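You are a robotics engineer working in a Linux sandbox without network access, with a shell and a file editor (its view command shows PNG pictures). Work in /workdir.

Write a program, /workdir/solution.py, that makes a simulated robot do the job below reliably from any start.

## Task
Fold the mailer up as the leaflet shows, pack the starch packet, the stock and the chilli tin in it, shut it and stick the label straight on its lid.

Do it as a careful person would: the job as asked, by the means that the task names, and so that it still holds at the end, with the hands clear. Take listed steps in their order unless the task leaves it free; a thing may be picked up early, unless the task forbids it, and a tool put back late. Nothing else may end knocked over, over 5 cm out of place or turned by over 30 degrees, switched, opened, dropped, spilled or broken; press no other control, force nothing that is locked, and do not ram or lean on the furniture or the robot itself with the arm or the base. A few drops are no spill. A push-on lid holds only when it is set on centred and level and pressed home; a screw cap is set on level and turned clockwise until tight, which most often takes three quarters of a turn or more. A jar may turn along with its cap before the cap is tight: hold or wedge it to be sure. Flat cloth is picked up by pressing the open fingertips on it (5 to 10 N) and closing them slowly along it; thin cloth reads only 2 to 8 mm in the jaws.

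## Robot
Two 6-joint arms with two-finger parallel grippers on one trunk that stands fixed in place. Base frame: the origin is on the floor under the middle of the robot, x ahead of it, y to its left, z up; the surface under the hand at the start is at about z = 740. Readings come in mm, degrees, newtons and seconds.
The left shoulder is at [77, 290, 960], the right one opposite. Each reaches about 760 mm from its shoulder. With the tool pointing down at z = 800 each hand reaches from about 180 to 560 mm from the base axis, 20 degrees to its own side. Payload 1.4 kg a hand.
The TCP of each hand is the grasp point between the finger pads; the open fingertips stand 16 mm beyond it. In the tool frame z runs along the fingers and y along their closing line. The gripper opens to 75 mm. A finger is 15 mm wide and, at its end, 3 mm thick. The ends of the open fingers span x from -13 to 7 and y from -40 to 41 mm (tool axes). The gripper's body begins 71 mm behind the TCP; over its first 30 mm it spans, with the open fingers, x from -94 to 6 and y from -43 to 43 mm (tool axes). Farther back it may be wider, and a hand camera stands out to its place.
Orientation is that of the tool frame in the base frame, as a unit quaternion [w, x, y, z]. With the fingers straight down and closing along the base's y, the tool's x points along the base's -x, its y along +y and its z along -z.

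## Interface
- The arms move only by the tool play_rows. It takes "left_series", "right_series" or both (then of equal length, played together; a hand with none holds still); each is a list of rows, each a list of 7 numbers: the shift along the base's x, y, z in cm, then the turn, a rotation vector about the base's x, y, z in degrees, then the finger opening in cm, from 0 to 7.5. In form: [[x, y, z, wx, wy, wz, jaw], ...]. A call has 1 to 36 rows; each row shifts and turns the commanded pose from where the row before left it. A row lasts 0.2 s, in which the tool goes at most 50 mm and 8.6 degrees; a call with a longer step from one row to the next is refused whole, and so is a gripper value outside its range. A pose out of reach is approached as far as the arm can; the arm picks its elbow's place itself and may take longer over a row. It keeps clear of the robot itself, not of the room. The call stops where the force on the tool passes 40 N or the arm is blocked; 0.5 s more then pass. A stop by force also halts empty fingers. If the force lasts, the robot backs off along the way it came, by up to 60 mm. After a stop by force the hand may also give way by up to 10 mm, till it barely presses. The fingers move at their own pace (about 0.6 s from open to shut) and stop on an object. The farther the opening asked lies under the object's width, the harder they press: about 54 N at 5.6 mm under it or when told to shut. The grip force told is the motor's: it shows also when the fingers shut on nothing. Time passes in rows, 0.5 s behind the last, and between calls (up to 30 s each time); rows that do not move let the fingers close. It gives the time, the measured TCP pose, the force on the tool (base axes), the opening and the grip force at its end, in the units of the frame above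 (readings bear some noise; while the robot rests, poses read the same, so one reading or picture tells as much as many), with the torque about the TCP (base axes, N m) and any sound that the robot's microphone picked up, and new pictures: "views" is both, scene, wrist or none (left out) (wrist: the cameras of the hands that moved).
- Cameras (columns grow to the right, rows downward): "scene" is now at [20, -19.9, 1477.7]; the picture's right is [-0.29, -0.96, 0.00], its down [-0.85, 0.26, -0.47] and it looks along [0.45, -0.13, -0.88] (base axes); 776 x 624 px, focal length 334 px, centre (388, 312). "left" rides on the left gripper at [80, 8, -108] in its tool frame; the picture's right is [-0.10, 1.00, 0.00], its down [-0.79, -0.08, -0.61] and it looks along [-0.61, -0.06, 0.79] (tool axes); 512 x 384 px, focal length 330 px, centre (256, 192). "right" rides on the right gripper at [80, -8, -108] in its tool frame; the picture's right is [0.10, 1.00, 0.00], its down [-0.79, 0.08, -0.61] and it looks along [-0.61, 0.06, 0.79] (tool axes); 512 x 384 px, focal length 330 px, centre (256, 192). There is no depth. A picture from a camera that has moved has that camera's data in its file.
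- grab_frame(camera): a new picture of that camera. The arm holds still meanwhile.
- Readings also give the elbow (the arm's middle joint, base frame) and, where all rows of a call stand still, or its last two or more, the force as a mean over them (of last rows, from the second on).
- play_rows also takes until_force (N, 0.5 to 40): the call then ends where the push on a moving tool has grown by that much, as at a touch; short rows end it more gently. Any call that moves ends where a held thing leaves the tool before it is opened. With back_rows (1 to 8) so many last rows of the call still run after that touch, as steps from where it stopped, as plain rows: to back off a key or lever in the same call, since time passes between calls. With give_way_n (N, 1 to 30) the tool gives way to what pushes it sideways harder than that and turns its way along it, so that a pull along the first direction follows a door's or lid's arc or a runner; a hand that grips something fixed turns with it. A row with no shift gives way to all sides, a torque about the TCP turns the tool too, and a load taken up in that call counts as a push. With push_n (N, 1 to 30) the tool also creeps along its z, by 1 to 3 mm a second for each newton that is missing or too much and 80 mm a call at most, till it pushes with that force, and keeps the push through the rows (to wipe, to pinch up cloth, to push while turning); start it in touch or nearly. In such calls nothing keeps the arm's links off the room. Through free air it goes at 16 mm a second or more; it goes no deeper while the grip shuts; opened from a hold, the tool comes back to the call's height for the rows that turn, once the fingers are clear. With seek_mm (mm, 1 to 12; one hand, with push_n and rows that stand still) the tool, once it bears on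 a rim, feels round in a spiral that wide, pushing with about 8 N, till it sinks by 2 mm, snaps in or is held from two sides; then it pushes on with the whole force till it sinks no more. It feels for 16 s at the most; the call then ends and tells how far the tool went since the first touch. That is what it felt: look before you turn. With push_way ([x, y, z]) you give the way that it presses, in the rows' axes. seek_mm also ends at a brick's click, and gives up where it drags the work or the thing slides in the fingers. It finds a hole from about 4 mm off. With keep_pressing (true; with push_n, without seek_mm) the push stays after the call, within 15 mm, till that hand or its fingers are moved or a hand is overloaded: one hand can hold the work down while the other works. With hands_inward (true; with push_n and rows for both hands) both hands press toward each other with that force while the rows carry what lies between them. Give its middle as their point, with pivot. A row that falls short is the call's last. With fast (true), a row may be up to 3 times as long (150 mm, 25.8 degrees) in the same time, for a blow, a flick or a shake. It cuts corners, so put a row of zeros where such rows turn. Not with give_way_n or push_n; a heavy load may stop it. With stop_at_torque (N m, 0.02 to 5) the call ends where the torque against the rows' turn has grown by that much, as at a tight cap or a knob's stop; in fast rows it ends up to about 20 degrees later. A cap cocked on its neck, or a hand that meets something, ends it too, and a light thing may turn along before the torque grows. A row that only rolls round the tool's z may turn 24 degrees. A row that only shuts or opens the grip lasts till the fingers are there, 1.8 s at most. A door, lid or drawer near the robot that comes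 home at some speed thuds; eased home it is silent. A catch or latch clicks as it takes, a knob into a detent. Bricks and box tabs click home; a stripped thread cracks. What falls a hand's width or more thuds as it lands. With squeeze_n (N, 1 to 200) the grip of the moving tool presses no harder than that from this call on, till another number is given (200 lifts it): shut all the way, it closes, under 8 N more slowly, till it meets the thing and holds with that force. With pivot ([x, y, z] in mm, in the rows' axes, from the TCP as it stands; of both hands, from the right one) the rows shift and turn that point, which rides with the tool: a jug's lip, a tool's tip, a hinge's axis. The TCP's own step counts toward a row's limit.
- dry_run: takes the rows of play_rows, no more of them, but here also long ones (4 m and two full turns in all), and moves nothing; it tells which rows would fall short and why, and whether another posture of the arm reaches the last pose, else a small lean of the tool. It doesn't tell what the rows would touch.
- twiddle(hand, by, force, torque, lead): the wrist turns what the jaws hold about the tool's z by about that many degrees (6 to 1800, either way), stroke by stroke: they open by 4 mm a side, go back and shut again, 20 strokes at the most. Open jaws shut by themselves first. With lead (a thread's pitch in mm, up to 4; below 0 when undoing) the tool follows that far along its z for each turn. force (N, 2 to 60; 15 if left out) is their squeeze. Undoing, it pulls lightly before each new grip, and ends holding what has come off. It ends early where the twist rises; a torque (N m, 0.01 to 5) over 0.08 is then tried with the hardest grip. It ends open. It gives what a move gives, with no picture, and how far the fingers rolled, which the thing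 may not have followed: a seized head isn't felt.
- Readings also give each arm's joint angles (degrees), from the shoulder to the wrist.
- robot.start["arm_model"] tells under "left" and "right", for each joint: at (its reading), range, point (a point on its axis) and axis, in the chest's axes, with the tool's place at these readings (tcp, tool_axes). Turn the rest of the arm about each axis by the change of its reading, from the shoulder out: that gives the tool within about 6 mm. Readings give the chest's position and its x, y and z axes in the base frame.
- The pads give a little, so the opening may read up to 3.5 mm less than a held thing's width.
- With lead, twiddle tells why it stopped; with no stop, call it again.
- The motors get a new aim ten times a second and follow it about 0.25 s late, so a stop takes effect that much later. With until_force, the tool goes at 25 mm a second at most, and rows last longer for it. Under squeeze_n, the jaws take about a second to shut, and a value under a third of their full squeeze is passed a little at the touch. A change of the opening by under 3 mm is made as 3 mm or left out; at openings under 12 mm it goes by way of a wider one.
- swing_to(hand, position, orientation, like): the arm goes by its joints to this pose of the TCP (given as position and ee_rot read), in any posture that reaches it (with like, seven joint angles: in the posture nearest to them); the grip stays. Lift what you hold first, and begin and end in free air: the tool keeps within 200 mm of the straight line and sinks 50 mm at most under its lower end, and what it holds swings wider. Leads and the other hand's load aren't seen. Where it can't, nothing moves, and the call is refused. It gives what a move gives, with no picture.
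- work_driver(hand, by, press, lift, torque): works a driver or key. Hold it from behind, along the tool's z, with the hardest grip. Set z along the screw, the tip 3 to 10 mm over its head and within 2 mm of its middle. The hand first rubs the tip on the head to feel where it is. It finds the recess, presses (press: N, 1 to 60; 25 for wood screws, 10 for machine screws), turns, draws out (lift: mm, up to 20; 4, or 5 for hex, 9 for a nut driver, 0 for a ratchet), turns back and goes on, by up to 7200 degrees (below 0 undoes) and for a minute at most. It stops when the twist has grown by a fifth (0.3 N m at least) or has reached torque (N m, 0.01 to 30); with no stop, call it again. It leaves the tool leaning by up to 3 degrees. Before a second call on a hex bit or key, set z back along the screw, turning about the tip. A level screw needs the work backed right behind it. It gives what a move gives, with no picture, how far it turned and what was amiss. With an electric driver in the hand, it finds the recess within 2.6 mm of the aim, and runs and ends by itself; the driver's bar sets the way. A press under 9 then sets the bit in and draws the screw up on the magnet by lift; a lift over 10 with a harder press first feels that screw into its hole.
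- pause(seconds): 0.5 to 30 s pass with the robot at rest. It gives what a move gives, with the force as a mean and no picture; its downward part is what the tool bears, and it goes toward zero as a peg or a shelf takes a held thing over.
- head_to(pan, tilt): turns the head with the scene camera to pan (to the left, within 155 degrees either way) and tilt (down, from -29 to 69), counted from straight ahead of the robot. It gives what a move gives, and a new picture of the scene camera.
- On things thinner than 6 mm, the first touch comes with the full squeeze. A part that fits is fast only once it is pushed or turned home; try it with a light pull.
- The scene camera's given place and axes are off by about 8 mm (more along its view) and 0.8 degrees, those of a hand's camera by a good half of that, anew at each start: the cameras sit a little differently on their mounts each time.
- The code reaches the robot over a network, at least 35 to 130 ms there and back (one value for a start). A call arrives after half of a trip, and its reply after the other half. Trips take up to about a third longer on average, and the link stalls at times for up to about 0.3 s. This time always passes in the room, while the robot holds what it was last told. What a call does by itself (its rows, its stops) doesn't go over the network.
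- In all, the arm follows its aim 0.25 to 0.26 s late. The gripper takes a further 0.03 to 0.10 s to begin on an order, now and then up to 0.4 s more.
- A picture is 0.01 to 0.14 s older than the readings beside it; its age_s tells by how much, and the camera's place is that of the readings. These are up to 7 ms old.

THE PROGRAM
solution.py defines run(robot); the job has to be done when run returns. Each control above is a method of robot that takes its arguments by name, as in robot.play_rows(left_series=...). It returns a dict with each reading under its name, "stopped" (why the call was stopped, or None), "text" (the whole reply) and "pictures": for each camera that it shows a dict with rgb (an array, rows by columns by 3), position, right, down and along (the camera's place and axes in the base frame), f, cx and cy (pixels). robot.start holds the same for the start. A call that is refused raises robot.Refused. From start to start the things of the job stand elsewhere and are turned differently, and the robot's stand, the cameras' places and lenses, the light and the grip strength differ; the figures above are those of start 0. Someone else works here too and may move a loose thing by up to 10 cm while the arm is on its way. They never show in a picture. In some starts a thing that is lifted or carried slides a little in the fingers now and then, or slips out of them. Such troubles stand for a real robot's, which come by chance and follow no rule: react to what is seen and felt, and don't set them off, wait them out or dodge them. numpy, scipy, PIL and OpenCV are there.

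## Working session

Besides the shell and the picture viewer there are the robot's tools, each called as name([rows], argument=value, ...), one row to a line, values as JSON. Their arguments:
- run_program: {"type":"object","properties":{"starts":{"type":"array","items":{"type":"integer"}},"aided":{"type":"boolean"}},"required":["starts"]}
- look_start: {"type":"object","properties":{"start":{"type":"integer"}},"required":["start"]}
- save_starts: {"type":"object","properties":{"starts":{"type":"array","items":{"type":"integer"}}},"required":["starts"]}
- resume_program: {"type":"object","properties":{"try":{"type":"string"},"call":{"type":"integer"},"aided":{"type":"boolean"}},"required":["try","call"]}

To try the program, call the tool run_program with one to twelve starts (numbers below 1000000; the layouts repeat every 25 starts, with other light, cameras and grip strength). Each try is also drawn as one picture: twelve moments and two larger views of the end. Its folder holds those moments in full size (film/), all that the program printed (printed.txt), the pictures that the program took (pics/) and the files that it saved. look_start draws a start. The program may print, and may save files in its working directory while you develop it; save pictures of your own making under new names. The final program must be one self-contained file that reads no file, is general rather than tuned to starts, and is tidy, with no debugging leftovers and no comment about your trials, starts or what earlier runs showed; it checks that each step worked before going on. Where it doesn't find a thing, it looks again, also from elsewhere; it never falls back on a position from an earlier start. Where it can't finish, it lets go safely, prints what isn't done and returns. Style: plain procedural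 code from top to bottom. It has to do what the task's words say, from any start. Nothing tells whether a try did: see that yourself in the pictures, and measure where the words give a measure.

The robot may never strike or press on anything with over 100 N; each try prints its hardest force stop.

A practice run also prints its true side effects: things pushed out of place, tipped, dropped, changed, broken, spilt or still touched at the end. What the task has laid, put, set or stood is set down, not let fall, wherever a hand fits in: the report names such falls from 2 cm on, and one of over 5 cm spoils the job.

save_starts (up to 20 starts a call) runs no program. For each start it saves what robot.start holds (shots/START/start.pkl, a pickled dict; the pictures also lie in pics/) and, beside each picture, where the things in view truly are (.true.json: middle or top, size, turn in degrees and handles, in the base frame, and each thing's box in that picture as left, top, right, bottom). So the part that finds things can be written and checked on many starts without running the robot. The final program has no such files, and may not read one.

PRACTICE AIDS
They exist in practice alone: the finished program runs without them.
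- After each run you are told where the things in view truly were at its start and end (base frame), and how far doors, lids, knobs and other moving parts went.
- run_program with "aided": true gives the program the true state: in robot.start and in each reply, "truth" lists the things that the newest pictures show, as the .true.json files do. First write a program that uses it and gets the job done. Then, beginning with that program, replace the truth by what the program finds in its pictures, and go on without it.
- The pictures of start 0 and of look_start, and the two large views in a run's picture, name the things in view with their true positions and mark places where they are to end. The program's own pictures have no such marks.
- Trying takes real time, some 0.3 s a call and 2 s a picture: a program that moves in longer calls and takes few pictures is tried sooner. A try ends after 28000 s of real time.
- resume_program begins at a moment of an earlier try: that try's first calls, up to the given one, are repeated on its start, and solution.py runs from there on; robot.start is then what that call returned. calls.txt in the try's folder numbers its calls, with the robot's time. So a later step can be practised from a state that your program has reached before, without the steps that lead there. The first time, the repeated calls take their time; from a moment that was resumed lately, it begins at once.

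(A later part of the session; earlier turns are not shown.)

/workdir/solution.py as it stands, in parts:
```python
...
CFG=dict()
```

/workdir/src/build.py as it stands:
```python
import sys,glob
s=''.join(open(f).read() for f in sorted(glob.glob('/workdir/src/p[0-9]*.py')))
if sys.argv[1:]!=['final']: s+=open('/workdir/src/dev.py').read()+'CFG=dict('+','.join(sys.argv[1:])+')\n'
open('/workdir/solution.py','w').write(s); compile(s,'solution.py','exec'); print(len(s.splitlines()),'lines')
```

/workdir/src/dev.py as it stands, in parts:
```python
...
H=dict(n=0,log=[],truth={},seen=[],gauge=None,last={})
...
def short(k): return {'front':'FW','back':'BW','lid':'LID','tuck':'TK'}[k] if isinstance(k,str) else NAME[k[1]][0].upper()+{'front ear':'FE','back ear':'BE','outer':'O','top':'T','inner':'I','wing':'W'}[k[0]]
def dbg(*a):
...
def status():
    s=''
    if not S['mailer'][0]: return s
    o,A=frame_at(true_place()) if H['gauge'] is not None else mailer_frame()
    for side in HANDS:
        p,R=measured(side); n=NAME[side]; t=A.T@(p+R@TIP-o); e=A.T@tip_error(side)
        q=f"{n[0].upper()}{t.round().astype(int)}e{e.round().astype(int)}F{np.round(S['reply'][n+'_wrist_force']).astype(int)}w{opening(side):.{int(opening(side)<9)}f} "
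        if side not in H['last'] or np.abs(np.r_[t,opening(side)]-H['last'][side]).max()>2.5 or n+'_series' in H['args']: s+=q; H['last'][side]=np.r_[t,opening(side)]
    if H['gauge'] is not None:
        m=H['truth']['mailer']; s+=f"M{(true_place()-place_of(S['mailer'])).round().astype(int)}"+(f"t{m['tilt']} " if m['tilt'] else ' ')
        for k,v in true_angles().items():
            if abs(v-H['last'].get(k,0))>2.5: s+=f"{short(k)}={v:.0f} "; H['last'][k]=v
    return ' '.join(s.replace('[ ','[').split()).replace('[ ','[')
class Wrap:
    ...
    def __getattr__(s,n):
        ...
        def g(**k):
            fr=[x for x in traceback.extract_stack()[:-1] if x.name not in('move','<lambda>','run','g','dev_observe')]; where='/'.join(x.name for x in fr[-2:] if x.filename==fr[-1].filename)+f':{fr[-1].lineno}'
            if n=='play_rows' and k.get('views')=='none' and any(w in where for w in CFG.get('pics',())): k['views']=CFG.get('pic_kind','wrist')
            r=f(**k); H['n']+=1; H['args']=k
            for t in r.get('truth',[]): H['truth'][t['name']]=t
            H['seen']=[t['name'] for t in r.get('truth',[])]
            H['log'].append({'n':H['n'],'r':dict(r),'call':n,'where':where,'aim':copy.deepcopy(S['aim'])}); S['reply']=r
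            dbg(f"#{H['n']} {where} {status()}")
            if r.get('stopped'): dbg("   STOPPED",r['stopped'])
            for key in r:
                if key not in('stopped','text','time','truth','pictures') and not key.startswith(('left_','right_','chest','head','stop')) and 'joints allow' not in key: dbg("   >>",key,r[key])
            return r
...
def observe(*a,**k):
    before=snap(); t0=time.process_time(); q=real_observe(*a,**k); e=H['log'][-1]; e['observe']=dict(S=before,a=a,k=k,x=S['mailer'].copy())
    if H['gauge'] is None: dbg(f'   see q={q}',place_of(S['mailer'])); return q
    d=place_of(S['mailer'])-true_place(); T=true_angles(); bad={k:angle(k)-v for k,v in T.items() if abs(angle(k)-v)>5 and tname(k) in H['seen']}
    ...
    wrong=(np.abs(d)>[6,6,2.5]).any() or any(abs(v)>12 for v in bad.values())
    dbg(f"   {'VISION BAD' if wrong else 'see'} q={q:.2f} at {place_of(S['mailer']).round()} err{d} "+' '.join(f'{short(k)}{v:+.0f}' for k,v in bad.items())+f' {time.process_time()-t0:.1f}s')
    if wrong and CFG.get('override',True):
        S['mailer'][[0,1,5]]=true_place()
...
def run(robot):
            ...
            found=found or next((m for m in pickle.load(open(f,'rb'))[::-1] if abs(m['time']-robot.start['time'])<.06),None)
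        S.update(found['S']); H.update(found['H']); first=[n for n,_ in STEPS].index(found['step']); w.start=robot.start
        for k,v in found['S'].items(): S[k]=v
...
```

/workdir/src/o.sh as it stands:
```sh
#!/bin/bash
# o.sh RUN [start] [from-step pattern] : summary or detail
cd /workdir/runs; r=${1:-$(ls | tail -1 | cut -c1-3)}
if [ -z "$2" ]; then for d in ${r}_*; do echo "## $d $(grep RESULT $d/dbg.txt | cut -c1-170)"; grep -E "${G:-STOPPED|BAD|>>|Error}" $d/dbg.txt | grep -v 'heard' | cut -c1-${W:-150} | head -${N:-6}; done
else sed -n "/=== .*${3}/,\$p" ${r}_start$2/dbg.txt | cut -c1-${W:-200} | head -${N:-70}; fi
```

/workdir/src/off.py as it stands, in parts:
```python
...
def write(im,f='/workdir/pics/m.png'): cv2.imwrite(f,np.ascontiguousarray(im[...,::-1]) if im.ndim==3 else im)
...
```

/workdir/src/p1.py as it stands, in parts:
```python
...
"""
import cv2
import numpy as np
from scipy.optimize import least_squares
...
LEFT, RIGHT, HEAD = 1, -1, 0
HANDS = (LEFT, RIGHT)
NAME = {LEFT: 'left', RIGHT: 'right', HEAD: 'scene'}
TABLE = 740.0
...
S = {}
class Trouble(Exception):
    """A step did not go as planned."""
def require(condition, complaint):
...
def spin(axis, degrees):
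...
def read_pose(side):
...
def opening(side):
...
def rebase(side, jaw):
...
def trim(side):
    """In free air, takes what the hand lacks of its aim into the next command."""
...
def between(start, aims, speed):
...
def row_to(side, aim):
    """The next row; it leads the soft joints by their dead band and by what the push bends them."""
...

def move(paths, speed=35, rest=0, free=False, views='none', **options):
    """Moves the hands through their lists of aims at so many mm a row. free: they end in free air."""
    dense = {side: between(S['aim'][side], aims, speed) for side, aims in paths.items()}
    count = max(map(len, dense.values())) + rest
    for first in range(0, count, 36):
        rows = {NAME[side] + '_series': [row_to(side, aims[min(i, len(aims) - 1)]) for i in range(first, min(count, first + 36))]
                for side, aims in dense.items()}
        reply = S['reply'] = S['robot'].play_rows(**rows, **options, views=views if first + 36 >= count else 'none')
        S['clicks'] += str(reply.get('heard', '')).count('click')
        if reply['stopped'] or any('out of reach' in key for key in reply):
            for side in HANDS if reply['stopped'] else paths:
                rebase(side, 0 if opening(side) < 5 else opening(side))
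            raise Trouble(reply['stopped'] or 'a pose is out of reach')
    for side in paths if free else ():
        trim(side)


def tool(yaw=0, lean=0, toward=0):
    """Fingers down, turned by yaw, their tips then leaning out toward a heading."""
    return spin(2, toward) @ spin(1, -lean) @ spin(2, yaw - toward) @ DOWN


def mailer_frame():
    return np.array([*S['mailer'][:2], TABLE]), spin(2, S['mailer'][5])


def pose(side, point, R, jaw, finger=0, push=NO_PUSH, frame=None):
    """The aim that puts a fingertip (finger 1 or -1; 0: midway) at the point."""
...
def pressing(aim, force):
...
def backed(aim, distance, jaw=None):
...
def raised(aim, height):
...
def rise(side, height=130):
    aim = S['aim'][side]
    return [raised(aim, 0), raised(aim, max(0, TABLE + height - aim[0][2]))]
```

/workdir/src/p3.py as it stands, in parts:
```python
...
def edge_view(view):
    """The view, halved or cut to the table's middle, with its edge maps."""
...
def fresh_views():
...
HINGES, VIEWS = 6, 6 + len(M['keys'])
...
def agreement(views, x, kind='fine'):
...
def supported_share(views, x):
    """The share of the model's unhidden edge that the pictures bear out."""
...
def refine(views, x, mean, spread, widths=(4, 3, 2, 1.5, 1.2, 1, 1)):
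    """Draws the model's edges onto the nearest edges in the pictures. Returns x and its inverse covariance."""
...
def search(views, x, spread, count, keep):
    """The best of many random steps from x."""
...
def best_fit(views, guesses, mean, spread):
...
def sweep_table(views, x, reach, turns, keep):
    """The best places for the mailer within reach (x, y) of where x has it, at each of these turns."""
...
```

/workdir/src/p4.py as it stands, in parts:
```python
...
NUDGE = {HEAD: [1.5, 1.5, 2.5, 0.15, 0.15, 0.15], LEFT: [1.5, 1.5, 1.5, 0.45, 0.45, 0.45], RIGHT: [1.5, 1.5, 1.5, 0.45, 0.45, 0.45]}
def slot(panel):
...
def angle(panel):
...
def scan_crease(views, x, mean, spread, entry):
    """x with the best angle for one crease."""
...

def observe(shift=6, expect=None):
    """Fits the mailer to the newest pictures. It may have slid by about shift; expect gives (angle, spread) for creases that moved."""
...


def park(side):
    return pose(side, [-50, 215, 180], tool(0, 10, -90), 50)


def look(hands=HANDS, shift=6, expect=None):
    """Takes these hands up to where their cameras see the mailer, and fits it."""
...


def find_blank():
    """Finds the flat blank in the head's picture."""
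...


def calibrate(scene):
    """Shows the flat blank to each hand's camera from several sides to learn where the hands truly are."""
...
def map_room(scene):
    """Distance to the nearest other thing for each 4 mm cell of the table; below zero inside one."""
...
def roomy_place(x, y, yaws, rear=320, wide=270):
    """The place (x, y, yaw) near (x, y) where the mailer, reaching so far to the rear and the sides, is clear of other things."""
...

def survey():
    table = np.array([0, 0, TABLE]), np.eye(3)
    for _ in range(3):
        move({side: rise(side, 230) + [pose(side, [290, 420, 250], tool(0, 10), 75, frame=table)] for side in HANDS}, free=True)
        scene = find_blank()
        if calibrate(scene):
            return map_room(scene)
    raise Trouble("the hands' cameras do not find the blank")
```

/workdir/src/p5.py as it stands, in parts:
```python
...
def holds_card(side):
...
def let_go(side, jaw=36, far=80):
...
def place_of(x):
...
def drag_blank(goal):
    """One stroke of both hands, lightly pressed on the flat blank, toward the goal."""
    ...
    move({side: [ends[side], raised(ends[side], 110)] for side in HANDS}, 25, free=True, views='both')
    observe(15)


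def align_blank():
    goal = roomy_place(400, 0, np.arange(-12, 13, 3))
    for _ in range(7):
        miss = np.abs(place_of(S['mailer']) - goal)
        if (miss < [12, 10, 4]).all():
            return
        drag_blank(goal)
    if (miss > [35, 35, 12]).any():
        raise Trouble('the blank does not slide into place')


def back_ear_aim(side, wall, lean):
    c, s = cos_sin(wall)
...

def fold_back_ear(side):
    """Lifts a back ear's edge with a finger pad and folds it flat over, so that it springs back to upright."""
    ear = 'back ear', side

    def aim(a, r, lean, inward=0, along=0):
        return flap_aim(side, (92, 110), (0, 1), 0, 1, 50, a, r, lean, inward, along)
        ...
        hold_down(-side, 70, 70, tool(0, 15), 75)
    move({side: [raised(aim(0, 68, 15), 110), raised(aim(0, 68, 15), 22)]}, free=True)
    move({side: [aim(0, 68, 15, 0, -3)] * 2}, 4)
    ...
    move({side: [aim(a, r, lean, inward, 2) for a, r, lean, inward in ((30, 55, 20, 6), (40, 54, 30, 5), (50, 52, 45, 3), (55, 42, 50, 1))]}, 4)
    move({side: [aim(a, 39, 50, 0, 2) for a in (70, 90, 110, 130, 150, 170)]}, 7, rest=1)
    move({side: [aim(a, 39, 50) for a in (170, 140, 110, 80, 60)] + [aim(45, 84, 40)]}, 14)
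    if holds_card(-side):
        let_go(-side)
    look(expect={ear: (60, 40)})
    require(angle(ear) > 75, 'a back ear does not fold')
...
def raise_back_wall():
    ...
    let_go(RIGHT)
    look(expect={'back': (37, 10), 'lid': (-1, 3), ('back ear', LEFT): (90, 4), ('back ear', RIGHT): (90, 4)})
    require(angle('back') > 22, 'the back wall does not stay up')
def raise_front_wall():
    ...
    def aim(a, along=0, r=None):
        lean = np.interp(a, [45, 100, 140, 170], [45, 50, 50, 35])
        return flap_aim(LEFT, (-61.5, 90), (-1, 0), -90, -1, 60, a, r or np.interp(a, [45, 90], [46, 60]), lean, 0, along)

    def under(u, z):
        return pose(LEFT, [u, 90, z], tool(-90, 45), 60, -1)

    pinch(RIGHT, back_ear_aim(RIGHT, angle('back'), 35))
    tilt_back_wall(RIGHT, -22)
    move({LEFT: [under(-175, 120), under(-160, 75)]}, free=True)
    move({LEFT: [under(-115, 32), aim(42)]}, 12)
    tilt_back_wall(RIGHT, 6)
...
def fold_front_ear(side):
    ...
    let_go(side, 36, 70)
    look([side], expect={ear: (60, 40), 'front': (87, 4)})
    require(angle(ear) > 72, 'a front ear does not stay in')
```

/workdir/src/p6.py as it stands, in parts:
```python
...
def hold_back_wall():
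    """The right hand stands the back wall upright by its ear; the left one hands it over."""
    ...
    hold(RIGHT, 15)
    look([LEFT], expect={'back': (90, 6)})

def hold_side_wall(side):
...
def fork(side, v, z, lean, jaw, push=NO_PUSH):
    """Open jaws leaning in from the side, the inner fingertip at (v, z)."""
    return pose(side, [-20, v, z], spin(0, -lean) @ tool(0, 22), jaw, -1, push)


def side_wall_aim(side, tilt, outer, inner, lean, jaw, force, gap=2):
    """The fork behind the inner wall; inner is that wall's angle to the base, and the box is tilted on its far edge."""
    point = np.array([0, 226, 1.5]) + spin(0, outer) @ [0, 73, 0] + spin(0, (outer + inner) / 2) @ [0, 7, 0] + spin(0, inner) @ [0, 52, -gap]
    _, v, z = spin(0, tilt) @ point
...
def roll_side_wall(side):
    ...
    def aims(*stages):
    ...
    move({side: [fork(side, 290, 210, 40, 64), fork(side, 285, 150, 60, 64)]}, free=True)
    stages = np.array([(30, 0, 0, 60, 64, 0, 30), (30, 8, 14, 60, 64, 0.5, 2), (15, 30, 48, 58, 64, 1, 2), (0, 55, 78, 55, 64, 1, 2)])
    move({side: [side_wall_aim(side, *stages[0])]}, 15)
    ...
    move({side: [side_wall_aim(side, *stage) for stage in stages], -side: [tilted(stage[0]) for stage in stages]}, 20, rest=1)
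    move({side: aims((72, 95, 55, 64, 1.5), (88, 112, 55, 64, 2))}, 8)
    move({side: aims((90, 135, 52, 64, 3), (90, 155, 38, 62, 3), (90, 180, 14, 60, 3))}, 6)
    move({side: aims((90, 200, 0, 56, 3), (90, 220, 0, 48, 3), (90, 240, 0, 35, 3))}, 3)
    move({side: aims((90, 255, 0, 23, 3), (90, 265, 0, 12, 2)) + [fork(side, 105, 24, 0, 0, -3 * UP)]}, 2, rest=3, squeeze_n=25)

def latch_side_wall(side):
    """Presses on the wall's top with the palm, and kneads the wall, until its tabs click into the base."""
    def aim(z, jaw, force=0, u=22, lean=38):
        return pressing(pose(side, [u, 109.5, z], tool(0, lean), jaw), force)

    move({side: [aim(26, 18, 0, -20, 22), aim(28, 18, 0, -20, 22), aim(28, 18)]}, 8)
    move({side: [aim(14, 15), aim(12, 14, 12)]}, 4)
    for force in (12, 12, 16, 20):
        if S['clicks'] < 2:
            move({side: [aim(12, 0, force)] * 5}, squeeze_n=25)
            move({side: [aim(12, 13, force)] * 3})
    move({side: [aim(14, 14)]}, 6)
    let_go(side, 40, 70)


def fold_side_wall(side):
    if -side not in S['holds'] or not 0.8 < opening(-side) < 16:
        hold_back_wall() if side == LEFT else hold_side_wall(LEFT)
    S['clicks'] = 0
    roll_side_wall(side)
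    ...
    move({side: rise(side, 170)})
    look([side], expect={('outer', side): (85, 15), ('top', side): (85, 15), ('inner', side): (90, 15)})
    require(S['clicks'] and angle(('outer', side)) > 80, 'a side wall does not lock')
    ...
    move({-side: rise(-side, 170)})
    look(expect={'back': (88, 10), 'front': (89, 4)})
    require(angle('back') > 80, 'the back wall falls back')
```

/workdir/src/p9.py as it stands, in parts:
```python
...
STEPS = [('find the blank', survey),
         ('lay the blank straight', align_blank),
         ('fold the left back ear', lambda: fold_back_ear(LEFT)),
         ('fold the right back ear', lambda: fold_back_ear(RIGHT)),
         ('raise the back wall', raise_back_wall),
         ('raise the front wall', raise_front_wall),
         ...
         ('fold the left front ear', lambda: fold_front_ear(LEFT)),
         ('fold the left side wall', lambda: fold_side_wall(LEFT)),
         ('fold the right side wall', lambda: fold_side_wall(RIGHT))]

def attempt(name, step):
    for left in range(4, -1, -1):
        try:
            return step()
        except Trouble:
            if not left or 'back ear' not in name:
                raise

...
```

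View /workdir/runs/059_start5/film.png

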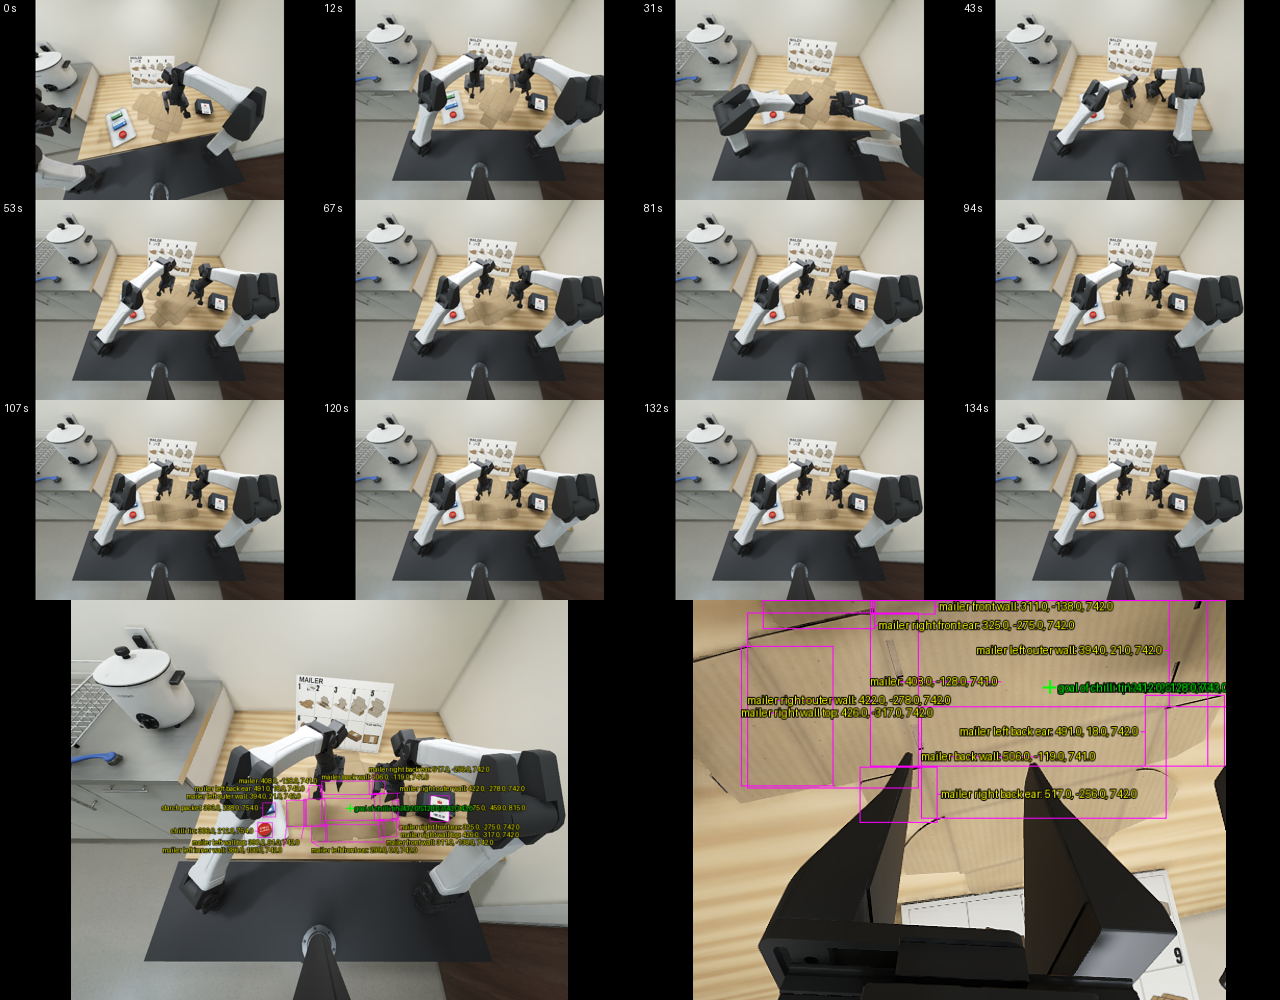

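```bash
cd /workdir; python3 - <<'E'
import re
p=open('src/p1.py').read()
a=p.index("def move("); b=p.index("def tool(")
p=p[:a]+'''def move(paths, speed=35, rest=0, free=False, views='none', **options):
    """Moves the hands through their lists of aims at so many mm a row. free: they end in free air."""
    dense = {side: between(S['aim'][side], aims, speed) for side, aims in paths.items()}
    done, count = 0, max(map(len, dense.values())) + rest
    while done < count:
        batch = range(done, min(count, done + 36))
        rows = {NAME[side] + '_series': [row_to(side, aims[min(i, len(aims) - 1)]) for i in batch] for side, aims in dense.items()}
        reply = S['reply'] = S['robot'].play_rows(**rows, **options, views=views if batch.stop == count else 'none')
        S['clicks'] += str(reply.get('heard')).count('click')
        done, stopped = batch.stop, reply['stopped'] or ''
        if 'left the tool' in stopped:  # card also jumps in the jaws; the callers check what they hold
            done = batch.start + int(re.search(r'\\d+', stopped).group())
            count = max(count, done + 2)
            for side in HANDS:
                S['command'][side] = read_pose(side)
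                dense.setdefault(side, [S['aim'][side]])
        elif stopped or any('out of reach' in key for key in reply):
            for side in HANDS if stopped else paths:
                rebase(side, 0 if S['aim'][side][2] == 0 and reply[NAME[side] + '_finger_force'] > 5 else opening(side))
            raise Trouble(stopped or 'a pose is out of reach')
    for side in paths if free else ():
        trim(side)


'''+p[b:]
p=p.replace('"""\nimport cv2','"""\nimport re\n\nimport cv2')
open('src/p1.py','w').write(p)

p=open('src/p4.py').read()
a=p.index("def observe("); b=p.index("def park(")
p=p[:a]+'''def fit_mailer(views, start, shift, expect):
    """Fits the mailer from a place that is right to about shift; expect gives (angle, spread) for the creases that moved."""
    mean = np.r_[start[:2], TABLE, 0, 0, start[5:VIEWS], np.zeros(6 * len(views))]
    spread = np.concatenate([[shift, shift, 0.5, 0.4, 0.4, shift / 3], np.full(VIEWS - HINGES, 2.5), *[NUDGE[view['camera']] for view in views]])
    spread[HINGES] = 1e-3
    for panel, (value, width) in expect.items():
        mean[slot(panel)], spread[slot(panel)] = value, width
    x = best_fit(views, search(views, mean, np.minimum(spread, 20), 5000, 4), mean, spread)[0]
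    for entry in HINGES + np.nonzero(spread[HINGES:VIEWS] > 9)[0]:
        x = scan_crease(views, x, mean, spread, entry)
    return refine(views, x, mean, spread, (2, 1.5, 1.2, 1))[0]


def observe(*outcomes, shift=6):
    """Finds the mailer in the newest pictures, in the one of these outcomes that fits best. Returns how far it has moved."""
    views, outcomes = [edge_view(view) for view in fresh_views()], outcomes or [{}]

    def best(starts, shift):
        return max((fit_mailer(views, start, shift, expect) for start in starts for expect in outcomes), key=lambda x: agreement(views, x))

    x = best([S['mailer']], shift)
    if supported_share(views, x) < 0.58:
        centre = np.r_[S['mailer'][:6], x[HINGES:VIEWS], np.zeros(6 * len(views))]
        x = best([x] + sweep_table(views, centre, (126, 126), np.arange(-36, 37, 3), 2), 6)
        require(supported_share(views, x) > 0.45, 'the mailer is not to be seen')
    moved = np.linalg.norm(x[:2] - S['mailer'][:2])
    S['mailer'] = x[:VIEWS]
    return moved


'''+p[b:]
a=p.index("def look("); b=p.index("def find_blank(")
p=p[:a]+'''def look(*outcomes, shift=6):
    """Takes the hands that do not hold the mailer up to where their cameras see it, and finds it."""
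    move({side: rise(side) + [park(side)] for side in HANDS if side not in S['holds']}, free=True, views='both')
    return observe(*outcomes, shift=shift)


'''+p[b:]
a=p.index("def survey(")
p=p[:a]+'''def survey():
    table = np.array([0, 0, TABLE]), np.eye(3)
    move({side: rise(side, 230) + [pose(side, [290, 420, 250], tool(0, 10), 75, frame=table)] for side in HANDS}, free=True)
    S['errors'][:] = 0
    scene = find_blank()
    require(calibrate(scene), "the hands' cameras do not find the blank")
    require(look() < 6, 'the blank has been moved')
    map_room(scene)
'''
open('src/p4.py','w').write(p)

p=open('src/p5.py').read()
p=p.replace("observe(15)","observe(shift=15)")
a=p.index("def align_blank"); b=p.index("def back_ear_aim")
p=p[:a]+'''def align_blank():
    goal, last = roomy_place(400, 0, np.arange(-12, 13, 3)), np.inf
    for _ in range(8):
        miss = np.linalg.norm((place_of(S['mailer']) - goal) * [1, 1, 3])
        if miss < 20 or (miss < 70 and miss > last - 10):
            break
        last = miss
        drag_blank(goal)
    require(abs(S['mailer'][5]) < 25, 'the blank does not slide into place')


'''+p[b:]
p=p.replace('''    aim = S['aim'][side]
    S['holds'].pop(side, None)
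    move({side: [backed(aim, 0, jaw)] * 3 + [backed(aim, far, jaw)]}, 20)''','''    aim = S['aim'][side]
    S['holds'].pop(side, None)
    move({side: [backed(aim, 0)] * 2 + [backed(aim, 0, jaw)] * 3 + [backed(aim, far, jaw)]}, 20)''')
a=p.index("    move({side: [raised(aim(0, 68, 15), 110)"); b=p.index("    move({side: [aim(a, 39, 50, 0, 2)")
p=p[:a]+'''    move({side: [raised(aim(0, 68, low), 110), raised(aim(0, 68, low), 22)]}, free=True)
    move({side: [aim(0, 68, low, 0, -3)] * 2}, 4)
    move({side: [aim(0, 55, low, 0, -3), aim(0, 55, low, 7, -2)]}, 4)
    move({side: [aim(0, 55, low, 7, 1)] + [aim(a, r, lean, inward, 2) for a, r, lean, inward in
                 ((10, 55, low, 7), (20, 55, low, 7), (30, 55, 20, 6), (40, 54, 30, 5), (50, 52, 45, 3), (55, 42, 50, 1))]}, 4)
'''+p[b:]
p=p.replace('''    ear = 'back ear', side

''','''    ear, low = ('back ear', side), (15, 19, 11)[S['tries'] % 3]

''')
p=p.replace('''    if holds_card(-side):
        let_go(-side)
    look(expect={ear: (60, 40)})''','''    let_go(-side, max(36, opening(-side)))
    look({ear: (88, 8)}, {ear: (25, 20)})''')
p=p.replace("look(expect={'back': (37, 10), 'lid': (-1, 3), ('back ear', LEFT): (90, 4), ('back ear', RIGHT): (90, 4)})","look({'back': (35, 12), 'lid': (-1, 3), ('back ear', LEFT): (90, 4), ('back ear', RIGHT): (90, 4)})")
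p=p.replace('''    def under(u, z):
        return pose(LEFT, [u, 90, z], tool(-90, 45), 60, -1)
''','''    def under(u, z, lean):
        return pose(LEFT, [u, 90, z], tool(-90, lean), 60, -1)

    def outcome(wall, width, ears):
        return {'front': (wall, width), 'back': (angle('back') - 3, 4), ('front ear', LEFT): (ears, 10), ('front ear', RIGHT): (ears, 10)}
''')
p=p.replace("[under(-175, 120), under(-160, 75)]","[under(-145, 125, 15), under(-140, 65, 28)]").replace("[under(-115, 32), aim(42)]","[under(-115, 32, 38), aim(42)]")
p=p.replace("lean = np.interp(a, [45, 100, 140, 170], [45, 50, 50, 35])","lean = np.interp(a, [45, 100, 140, 170], [43, 50, 50, 35])")
p=re.sub(r"look\(\[LEFT\], expect=\{'front'.*\)\n","look(outcome(88, 7, -38), outcome(55, 12, -5), outcome(10, 12, 0))\n",p)
p=p.replace("look([side], expect={ear: (60, 40), 'front': (87, 4)})","look({ear: (85, 8), 'front': (87, 4)}, {ear: (10, 25), 'front': (87, 5)})")
open('src/p5.py','w').write(p)

p=open('src/p6.py').read()
p=p.replace("look([LEFT], expect={'back': (90, 6)})","look({'back': (90, 6)})")
p=p.replace("pose(side, [-20, v, z], spin(0, -lean) @ tool(0, 22), jaw, -1, push)","pose(side, [20, v, z], spin(0, -lean) @ tool(0, 36), jaw, -1, push)")
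a=p.index("def latch_side_wall"); b=p.index("def fold_side_wall")
p=p[:a]+'''def latch_side_wall(side):
    """Presses on the wall's top with the palm, and kneads the wall, until its tabs click into the base."""
    def aim(z, jaw, force=0):
        return pressing(pose(side, [21, 109.5, z], tool(0, 38), jaw), force)

    move({side: [aim(24, 15), aim(14, 15), aim(12, 14, 12)]}, 4)
    for force in (12, 16, 20, 24):
        if S['clicks'] < 2:
            move({side: [aim(12, 0, force)] * 5}, squeeze_n=25)
            move({side: [aim(12, 13, force)] * 3})
    move({side: [aim(14, 14)]}, 6)
    let_go(side, 40, 70)


'''+p[b:]
p=p.replace("look([side], expect={('outer', side): (85, 15), ('top', side): (85, 15), ('inner', side): (90, 15)})","look({('outer', side): (90, 3), ('top', side): (90, 3), ('inner', side): (90, 3), ('front ear', side): (90, 1), ('outer', -side): (10, 8) if side == LEFT else (90, 2)},\n         {('outer', side): (40, 20), ('top', side): (30, 25), ('inner', side): (40, 25)})")
p=p.replace("look(expect={'back': (88, 10), 'front': (89, 4)})","look({'back': (88, 10), 'front': (89, 4)})")
open('src/p6.py','w').write(p)

p=open('src/p9.py').read()
p=p.replace("""    for left in range(4, -1, -1):
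        try:
            return step()
        except Trouble:
            if not left or 'back ear' not in name:
                raise""","""    for S['tries'] in range(6):
        try:
            return step()
        except Trouble as t:
            if S['tries'] == 5 or 'back ear does not' not in str(t):
                raise""")
open('src/p9.py','w').write(p)
p=open('src/dev.py').read()
p=p.replace("if H['gauge'] is None: dbg(f'   see q={q}',place_of(S['mailer'])); return q","qq=supported_share([edge_view(v) for v in fresh_views()],np.r_[S['mailer'],np.zeros(6*len(fresh_views()))])\n    if H['gauge'] is None: dbg(f'   see q={qq:.2f}',place_of(S['mailer'])); return q").replace("q={q:.2f} at","q={qq:.2f} at")
p=p.replace("not in('move','<lambda>','run','g','dev_observe')","not in('move','<lambda>','run','g','attempt')")
open('src/dev.py','w').write(p)
E
python3 src/build.py; grep "===" runs/059_start7/dbg.txt
```

```text
1113 lines
=== find the blank: call 0 t=0.0
=== lay the blank straight: call 8 t=36.9
=== fold the left back ear: call 20 t=61.5
=== fold the right back ear: call 32 t=90.9
=== raise the back wall: call 45 t=123.7
=== raise the front wall: call 56 t=152.2
=== fold the right front ear: call 78 t=201.9
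=== fold the left front ear: call 88 t=235.2
=== fold the left side wall: call 98 t=268.2
```

resume_program(try="059_start7", call=98, aided=true)

```text
start 7: the program ran to its end; ended at 346 s after 33 calls; force stops 0; side effects: kit box right back ear is still touched; picture: runs/060_start7/film.png
truly, at the start (base frame, mm): mailer middle [407.0, 20.0, 741.0], turned -102.0 degrees; starch packet middle [406.0, 382.0, 754.0], turned -80.0 degrees; mailer inside top [410.0, 19.0, 743.0], turned -102.0 degrees; stock middle [495.0, 393.0, 754.0], turned -80.0 degrees; chilli tin middle [316.0, 370.0, 754.0], turned -83.0 degrees; label middle [415.0, -372.0, 815.0], turned -76.0 degrees; mailer left front ear middle [341.0, 175.0, 741.0], turned to -0.0 degrees (shut 90.0, open 0.0); label feeder middle [450.0, -363.0, 777.0], turned -76.0 degrees; mailer left wall top middle [447.0, 205.0, 741.0], turned to 0.0 degrees (shut 90.0, open 0.0); mailer left inner wall middle [455.0, 244.0, 741.0], turned to 0.0 degrees (shut 90.0, open 0.0); mailer left outer wall middle [439.0, 166.0, 741.0], turned to 0.0 degrees (shut 90.0, open 0.0); white goods tray middle [403.0, 381.0, 747.0], turned -83.0 degrees; mailer right inner wall middle [358.0, -204.0, 741.0], turned to 0.0 degrees (shut 90.0, open 0.0); mailer front wall middle [311.0, 41.0, 741.0], turned to 0.0 degrees (shut 90.0, open 0.0); mailer right wall top middle [366.0, -166.0, 741.0], turned to 0.0 degrees (shut 90.0, open 0.0); mailer left back ear middle [530.0, 134.0, 741.0], turned to 0.0 degrees (shut 90.0, open 0.0)
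truly, at the end (base frame, mm): mailer middle [415.0, 13.0, 741.0], turned -90.0 degrees; starch packet middle [406.0, 382.0, 754.0], turned -80.0 degrees; mailer inside top [419.0, 13.0, 743.0], turned -90.0 degrees; stock middle [495.0, 393.0, 754.0], turned -80.0 degrees; chilli tin middle [316.0, 370.0, 754.0], turned -83.0 degrees; mailer right back ear middle [449.0, -97.0, 776.0], turned to 90.2 degrees (shut 90.0, open 0.0); mailer right front ear middle [378.0, -99.0, 779.0], turned to 85.5 degrees (shut 90.0, open 0.0); mailer right outer wall middle [416.0, -136.0, 750.0], turned to 13.1 degrees (shut 90.0, open 0.0); mailer right wall top middle [416.0, -175.0, 759.0], turned to -0.0 degrees (shut 90.0, open 0.0); mailer right lid wing middle [476.0, -116.0, 875.0], turned to 0.0 degrees (shut 90.0, open 0.0); mailer back wall middle [476.0, 13.0, 778.0], turned to 91.2 degrees (shut 90.0, open 0.0); mailer right inner wall middle [416.0, -213.0, 768.0], turned to 0.0 degrees (shut 90.0, open 0.0); mailer lid middle [475.0, 13.0, 874.0], turned to -1.2 degrees (shut 90.0, open 0.0); mailer front wall middle [350.0, 13.0, 778.0], turned to 84.3 degrees (shut 90.0, open 0.0); mailer left lid wing middle [476.0, 143.0, 875.0], turned to -1.4 degrees (shut 90.0, open 0.0); mailer left wall top middle [415.0, 172.0, 802.0], turned to 40.5 degrees (shut 90.0, open 0.0)
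truly, parts that move: mailer left front ear turns from 90 (shut) to 0 (open) degrees: -0 at the start, -78.8 to 164.2 on the way, 87.9 at the end; mailer left wall top turns from 90 (shut) to 0 (open) degrees: 0 at the start, -0.1 to 72.4 on the way, 40.5 at the end; mailer left inner wall turns from 90 (shut) to 0 (open) degrees: 0 at the start, -0.1 to 131.7 on the way, 73.3 at the end; mailer left outer wall turns from 90 (shut) to 0 (open) degrees: 0 at the start, 0 to 90.5 on the way, 79.6 at the end; mailer right inner wall turns from 90 (shut) to 0 (open) degrees: 0 at the start, 0 to 0 on the way, 0 at the end; mailer front wall turns from 90 (shut) to 0 (open) degrees: 0 at the start, 0 to 161.9 on the way, 84.3 at the end; mailer right wall top turns from 90 (shut) to 0 (open) degrees: 0 at the start, 0 to 0.1 on the way, -0 at the end; mailer left back ear turns from 90 (shut) to 0 (open) degrees: 0 at the start, 0 to 172 on the way, 89.5 at the end
FAILED fold the left side wall: Trouble('a side wall does not lock')
```

```bash
cd /workdir; N=75 src/o.sh 060 7 "left side" | cut -c1-150 | tail -25
```

```text
#110 fold_side_wall/roll_side_wall:950 L[-50 228 179]e[0 -1 -1]F[-3 0 -1]w50 R[28 -117 34]e[-4 -1 -2]F[-5 -2 16]w2.1 M[0 -15 -1]t30 RO=30
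#111 fold_side_wall/roll_side_wall:951 L[6 314 120]e[-1 -1 -2]F[0 0 2]w64 M[3 -13 -2]t30
#112 fold_side_wall/roll_side_wall:953 L[6 241 129]e[1 0 2]F[3 2 -2]w64 M[4 -13 -3]t30 RBE=87
#113 fold_side_wall/roll_side_wall:955 L[5 186 92]e[-1 0 1]F[0 2 1]w64 R[28 -112 38]e[-2 1 -2]F[-3 -2 15]w2.1 M[5 3 -3] LO=62 LT=7 LI=6 RO=13
#114 fold_side_wall/roll_side_wall:956 L[9 114 104]e[0 1 0]F[-2 2 1]w64 M[5 3 -3] LFE=89 LO=85 LT=17 LI=16 LW=-6
#115 fold_side_wall/roll_side_wall:957 L[13 90 74]e[3 7 0]F[-2 3 3]w61 M[5 3 -3] LO=90 LT=21 LI=72
#116 fold_side_wall/roll_side_wall:958 L[10 102 31]e[0 9 -1]F[0 -1 3]w35 M[5 3 -3] LI=132
#117 fold_side_wall/roll_side_wall:959 L[9 110 26]e[0 7 2]F[2 0 3]w9 M[5 3 -3] LT=54 LI=124
#118 fold_side_wall/latch_side_wall:967 L[11 110 16]e[0 3 4]F[-3 2 18]w12 M[5 3 -3] LT=62 LI=115
#119 fold_side_wall/latch_side_wall:970 L[11 110 16]e[1 3 4]F[-1 1 20]w8.8 M[5 3 -3] LT=65
#120 fold_side_wall/latch_side_wall:971 L[11 110 16]e[1 3 4]F[-1 0 18]w13 M[5 3 -3] LI=109
#121 fold_side_wall/latch_side_wall:970 L[9 111 14]e[-1 4 2]F[-1 1 24]w9 M[5 3 -3] LT=69
#122 fold_side_wall/latch_side_wall:971 L[9 108 14]e[-1 1 2]F[-2 4 26]w14 M[5 3 -3] LI=104
#123 fold_side_wall/latch_side_wall:970 L[4 111 8]e[-7 4 -4]F[-3 2 28]w10 M[5 3 -3] LI=110
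#124 fold_side_wall/latch_side_wall:971 L[4 109 8]e[-7 2 -4]F[-2 2 27]w15 M[5 3 -3] LT=72 LI=101
#125 fold_side_wall/latch_side_wall:970 L[3 109 7]e[-8 2 -5]F[1 0 32]w14 M[5 3 -3]
#126 fold_side_wall/latch_side_wall:971 L[3 109 7]e[-8 2 -5]F[2 1 32]w14 M[5 3 -3]
#127 fold_side_wall/latch_side_wall:972 L[12 110 19]e[3 2 5]F[-2 2 0]w14 M[6 2 -3] LT=68 LI=108
#128 latch_side_wall/let_go:722 L[-25 108 71]e[4 1 2]F[3 0 -1]w40 M[3 1 -2] LO=80 LT=41 LI=78 RBE=90
#129 fold_side_wall:982 L[-25 110 161]e[3 2 5]F[0 0 -2]w40 M[3 1 -2] LI=73 LW=-1
#130 fold_side_wall/look:621 L[-59 212 184]e[1 0 4]F[-6 -1 -2]w50 M[3 1 -2]
   see q=0.74 at [410.   1.   0.] err[ 1.9 -0.6  1.2] RO-11 0.8s

#131 <module>:74 L[-59 212 184]e[1 0 4]F[-2 0 -2]w50 R[30 -110 38]e[0 1 -2]F[-2 -2 14]w2.1 M[-2 1 -1]
RESULT FAILED fold the left side wall: Trouble('a side wall does not lock')
```

```bash
cd /workdir; ls runs/060_start7/film runs/060_start7/pics; grep -E "#1(0[5-9]|1[0-2]) " runs/036_start2/dbg.txt | sed -E 's/(FW|RBE|LFE|RIW|ROW|RWT|RLW|LLW|TF|L|RFE)=[-0-9?]+ ?//g' | cut -c1-170; cat runs/037_start2/solution.py | tail -12; cat src/m.py
```

```text
runs/060_start7/film:
00_0s.png
01_25s.png
02_55s.png
03_75s.png
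04_100s.png
05_119s.png
06_156s.png
07_184s.png
08_238s.png
09_268s.png
10_328s.png
11_346s.png

runs/060_start7/pics:
129_left.json
129_left.png
129_scene.json
129_scene.png
141_left.json
141_left.png
141_scene.json
141_scene.png
164_left.json
164_left.png
164_scene.json
164_scene.png
165_left.json
165_left.png
165_right.json
165_right.png
165_scene.json
165_scene.png
#106 loose L[ 23 108 32]e[ 1 -1 4]F[-2 0 1]w19 R[ 36 -110 39]e[ 1 1 -3]F[-2 -1 14]w2 M[414 -17 742]-93,0 BW=90 LBE=91? LIW=110 LOW=90 LWT=69 
#107 12N L[ 21 108 18]e[-1 -2 6]F[-2 1 20]w16 R[ 36 -110 39]e[ 1 2 -3]F[-2 -2 14]w2 M[414 -17 741]-93,0 BW=90 LBE=91? LIW=109 LOW=90 LWT=70 
#108 25N L[ 13 110 8]e[-9 1 -2]F[-1 0 34]w16 R[ 36 -110 39]e[ 1 2 -3]F[-2 -2 13]w2 M[414 -17 741]-93,0 BW=90 LBE=91? LIW=109 LOW=90 LWT=70 
#109 STOPPED stopped in row 1 (left hand): the force on the tool passed its limit at 40 N (the readings are from after the stop); the commanded pose is now the measured o
#109 squeezed L[ 28 104 23]e[0 0 0]F[-1 1 4]w8 R[ 44 -109 45]e[0 0 0]F[0 0 0]w2 M[420 -19 743]-93,1 BW=90 LBE=91? LIW=111 LOW=90 LWT=69 
#110 eased L[ 27 102 21]e[ 5 -7 9]F[-1 2 9]w8 R[ 42 -110 43]e[-2 -1 -2]F[ 1 0 -1]w2 M[419 -20 742]-94,1 BW=90 LBE=91? LIW=111 LOW=90 LWT=69 
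#112 left off L[-35 115 124]e[-14 6 -12]F[ 1 -1 -1]w40 R[ 40 -108 42]e[-4 1 -3]F[ 0 -1 0]w2 M[418 -17 741]-94,0 BW=90 LBE=91? LIW=107 LOW=90 LWT=70 
def fine(tag): dbg(tag,[ang('left '+n) for n in ('outer wall','wall top','inner wall')],S['reply']['left_width'],S['reply']['left_finger_force']); st()
def main():
    p,R,jaw,push=S['aim'][LEFT]
    for f in (5,12,25,200):
        move({LEFT:[(p,R,0,push)]*5},squeeze_n=f,views='wrist'); fine(f'squeeze {f}')
    for i in range(2):
        move({LEFT:[(p,R,13,push)]*3},views='wrist'); fine('open')
        move({LEFT:[(p,R,0,push)]*5},squeeze_n=10,views='wrist'); fine('again')
    move({LEFT:[(p,R,0,push*0)]},5); mark('clicked')
    let_go(LEFT,40,70); move({LEFT:rise(LEFT,150)},views='both'); st('left off')
    let_go(RIGHT,30,70); move({RIGHT:rise(RIGHT,150)},views='both'); st('right off')
    look('end')
"""m.py RUN_START calls cams [cols] [scale]: montage of logged pictures"""
import sys; sys.path.insert(0,'/workdir/src')
from off import *
ims=[]; a=sys.argv; sc=float(a[5]) if len(a)>5 else .6
for run in a[1].split(','):
  L=load(run)['log'] if isinstance(load(run),dict) else load(run)
  sel=[l for l in L if l['r'].get('pictures')]
  if a[2][0]=='-': sel=sel[int(a[2]):]
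  elif ':' in a[2]: lo,hi=map(int,a[2].split(':')); sel=[l for l in sel if lo<=l['n']<=hi]
  else: sel=[l for l in sel if str(l['n']) in a[2].split(',')]
  for l in sel:
    for k,p in l['r']['pictures'].items():
        if k[0] not in a[3]: continue
        im=p['rgb']
        if k=='scene':
            v=dict(position=np.array(p['position']),axes=np.array([p['right'],p['down'],p['along']]).T,f=p['f'],centre=np.array([p['cx'],p['cy']])); c=project(v,np.array([420.,0,790])).astype(int); w=int(p['f']*.55); h=w*3//4
            im=im[max(0,c[1]-h):c[1]+h,max(0,c[0]-w):c[0]+w]
        else: im=im[::-1,::-1]
        im=cv2.resize(im,(int(512*sc),int(384*sc)),interpolation=cv2.INTER_AREA if k!='scene' else cv2.INTER_CUBIC); im=(255*(im/255.)**.8).astype(np.uint8)
        cv2.putText(im,f"{run.split('start')[-1]} #{l['n']}{k[0]}",(2,12),0,.45,(255,255,0),1); ims.append(im)
write(grid(ims,int(a[4]) if len(a)>4 else 5))
```

```bash
cd /workdir; python3 - <<'E'
import re
p=open('src/p6.py').read()
p=p.replace("def side_wall_aim(side, tilt, outer, inner, lean, jaw, force, gap=2):","def side_wall_aim(side, tilt, outer, inner, lean, jaw, force, r=52, gap=2):").replace("@ [0, 52, -gap]","@ [0, r, -gap]")
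p=p.replace("[(30, 0, 0, 60, 64, 0, 30), (30, 8, 14, 60, 64, 0.5, 2), (15, 30, 48, 58, 64, 1, 2), (0, 55, 78, 55, 64, 1, 2)]","[(30, 0, 0, 60, 64, 0, 40, 30), (30, 8, 14, 60, 64, 0.5, 36, 2), (15, 30, 46, 58, 64, 1, 33, 2), (0, 55, 73, 55, 64, 1, 30, 2)]")
p=p.replace("aims((72, 95, 55, 64, 1.5), (88, 112, 55, 64, 2))","aims((72, 92, 55, 64, 1.5, 28), (88, 112, 55, 64, 3, 28))")
p=p.replace("aims((90, 135, 52, 64, 3), (90, 155, 38, 62, 3), (90, 180, 14, 60, 3))","aims((90, 135, 52, 64, 4, 28), (90, 155, 38, 62, 4, 30), (90, 180, 14, 60, 4, 38))")
p=p.replace("aims((90, 200, 0, 56, 3), (90, 220, 0, 48, 3)","aims((90, 200, 0, 56, 3.5, 45), (90, 220, 0, 48, 3, 50)")
a=p.index("def latch_side_wall"); b=p.index("def fold_side_wall")
p=p[:a]+'''def latch_side_wall(side):
    """The palm presses on the wall's top while the inner finger rubs the wall outward, until its tabs click into the base."""
    def aim(z, outward=0, down=0):
        return pose(side, [21 + 0.3 * down, 107, z + 0.24 * down], tool(0, 38 + 0.26 * down), 17, -1 * 0, [0, outward, -down])

    move({side: [aim(24, 2), aim(14, 4)]}, 4, views='wrist')
    for outward, down in ((5, 10), (5, 16), (9, 16), (1, 20), (9, 22), (3, 26), (10, 26)):
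        if S['clicks'] < 2:
            move({side: [aim(13.5, outward, down)]}, 4, rest=1, views='wrist')
    move({side: [aim(15)]}, 6)
    let_go(side, 40, 70)


'''+p[b:]
p=p.replace("[21 + 0.3 * down, 107, z","[21 + 0.3 * down, 111.5, z").replace("17, -1 * 0,","17, 0,")
p=p.replace("""    if -side not in S['holds'] or not 0.8 < opening(-side) < 16:
        hold_back_wall() if side == LEFT else hold_side_wall(LEFT)
""","")
open('src/p6.py','w').write(p)
p=open('src/p9.py').read()
p=p.replace("""         ('fold the left side wall', lambda: fold_side_wall(LEFT)),
""","""         ('stand the back wall upright', hold_back_wall),
         ('fold the left side wall', lambda: fold_side_wall(LEFT)),
         ('hold the left side wall', lambda: hold_side_wall(LEFT)),
""")
open('src/p9.py','w').write(p)
p=open('src/dev.py').read()
p=p.replace("if abs(v-H['last'].get(k,0))>2.5: s+=f\"{short(k)}={v:.0f} \"","if abs(v-H['last'].get(k,0))>(0.4 if k[0] in('top','inner','outer') and v>50 else 2.5): s+=f\"{short(k)}={v:.0f} \"")
p=p.replace("first=[n for n,_ in STEPS].index(found['step'])","first=[n for n,*_ in STEPS].index(CFG.get('first',found['step']))")
open('src/dev.py','w').write(p)
E
python3 src/build.py "first='stand the back wall upright'"
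```

```text
1112 lines
```

resume_program(try="059_start7", call=98, aided=true)

```text
start 7: the program ran to its end; ended at 331 s after 28 calls; force stops 0; side effects: kit box right back ear is still touched; kit box left inner is still touched; picture: runs/061_start7/film.png
truly, at the start (base frame, mm): mailer middle [407.0, 20.0, 741.0], turned -102.0 degrees; starch packet middle [406.0, 382.0, 754.0], turned -80.0 degrees; mailer inside top [410.0, 19.0, 743.0], turned -102.0 degrees; stock middle [495.0, 393.0, 754.0], turned -80.0 degrees; chilli tin middle [316.0, 370.0, 754.0], turned -83.0 degrees; label middle [415.0, -372.0, 815.0], turned -76.0 degrees; mailer left front ear middle [341.0, 175.0, 741.0], turned to -0.0 degrees (shut 90.0, open 0.0); label feeder middle [450.0, -363.0, 777.0], turned -76.0 degrees; mailer left wall top middle [447.0, 205.0, 741.0], turned to 0.0 degrees (shut 90.0, open 0.0); mailer left inner wall middle [455.0, 244.0, 741.0], turned to 0.0 degrees (shut 90.0, open 0.0); mailer left outer wall middle [439.0, 166.0, 741.0], turned to 0.0 degrees (shut 90.0, open 0.0); white goods tray middle [403.0, 381.0, 747.0], turned -83.0 degrees; mailer right inner wall middle [358.0, -204.0, 741.0], turned to 0.0 degrees (shut 90.0, open 0.0); mailer front wall middle [311.0, 41.0, 741.0], turned to 0.0 degrees (shut 90.0, open 0.0); mailer right wall top middle [366.0, -166.0, 741.0], turned to 0.0 degrees (shut 90.0, open 0.0); mailer left back ear middle [530.0, 134.0, 741.0], turned to 0.0 degrees (shut 90.0, open 0.0)
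truly, at the end (base frame, mm): mailer middle [423.0, -12.0, 742.0], turned -89.0 degrees; starch packet middle [406.0, 382.0, 754.0], turned -80.0 degrees; mailer inside top [427.0, -11.0, 743.0], turned -89.0 degrees; chilli tin middle [316.0, 370.0, 754.0], turned -83.0 degrees; label middle [415.0, -372.0, 815.0], turned -76.0 degrees; mailer left inner wall middle [422.0, 145.0, 745.0], turned to 154.0 degrees (shut 90.0, open 0.0); mailer left outer wall middle [422.0, 138.0, 742.0], turned to 0.1 degrees (shut 90.0, open 0.0); mailer left wall top middle [421.0, 178.0, 743.0], turned to 26.0 degrees (shut 90.0, open 0.0); mailer left front ear middle [389.0, 97.0, 776.0], turned to 91.8 degrees (shut 90.0, open 0.0); mailer right front ear middle [391.0, -124.0, 776.0], turned to 85.6 degrees (shut 90.0, open 0.0); mailer left back ear middle [454.0, 99.0, 776.0], turned to 90.4 degrees (shut 90.0, open 0.0); mailer right outer wall middle [425.0, -161.0, 750.0], turned to 13.1 degrees (shut 90.0, open 0.0); mailer right lid wing middle [481.0, -140.0, 875.0], turned to 0.0 degrees (shut 90.0, open 0.0); mailer right wall top middle [425.0, -199.0, 759.0], turned to 0.1 degrees (shut 90.0, open 0.0); mailer back wall middle [483.0, -11.0, 779.0], turned to 92.2 degrees (shut 90.0, open 0.0); mailer right inner wall middle [425.0, -238.0, 768.0], turned to 0.1 degrees (shut 90.0, open 0.0)
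truly, parts that move: mailer left front ear turns from 90 (shut) to 0 (open) degrees: -0 at the start, -0 to 99 on the way, 91.8 at the end; mailer left wall top turns from 90 (shut) to 0 (open) degrees: 0 at the start, -0.1 to 26 on the way, 26 at the end; mailer left inner wall turns from 90 (shut) to 0 (open) degrees: 0 at the start, 0 to 154.2 on the way, 154 at the end; mailer left outer wall turns from 90 (shut) to 0 (open) degrees: 0 at the start, -0.1 to 66.3 on the way, 0.1 at the end; mailer right inner wall turns from 90 (shut) to 0 (open) degrees: 0 at the start, 0 to 0.1 on the way, 0.1 at the end; mailer front wall turns from 90 (shut) to 0 (open) degrees: 0 at the start, 0 to 83.9 on the way, 83.9 at the end; mailer right wall top turns from 90 (shut) to 0 (open) degrees: 0 at the start, 0 to 0.1 on the way, 0.1 at the end; mailer left back ear turns from 90 (shut) to 0 (open) degrees: 0 at the start, 0 to 90.6 on the way, 90.4 at the end
FAILED fold the left side wall: Trouble('stopped in row 5 (left hand): the arm was blocked; the commanded pose is now the measured one')
```

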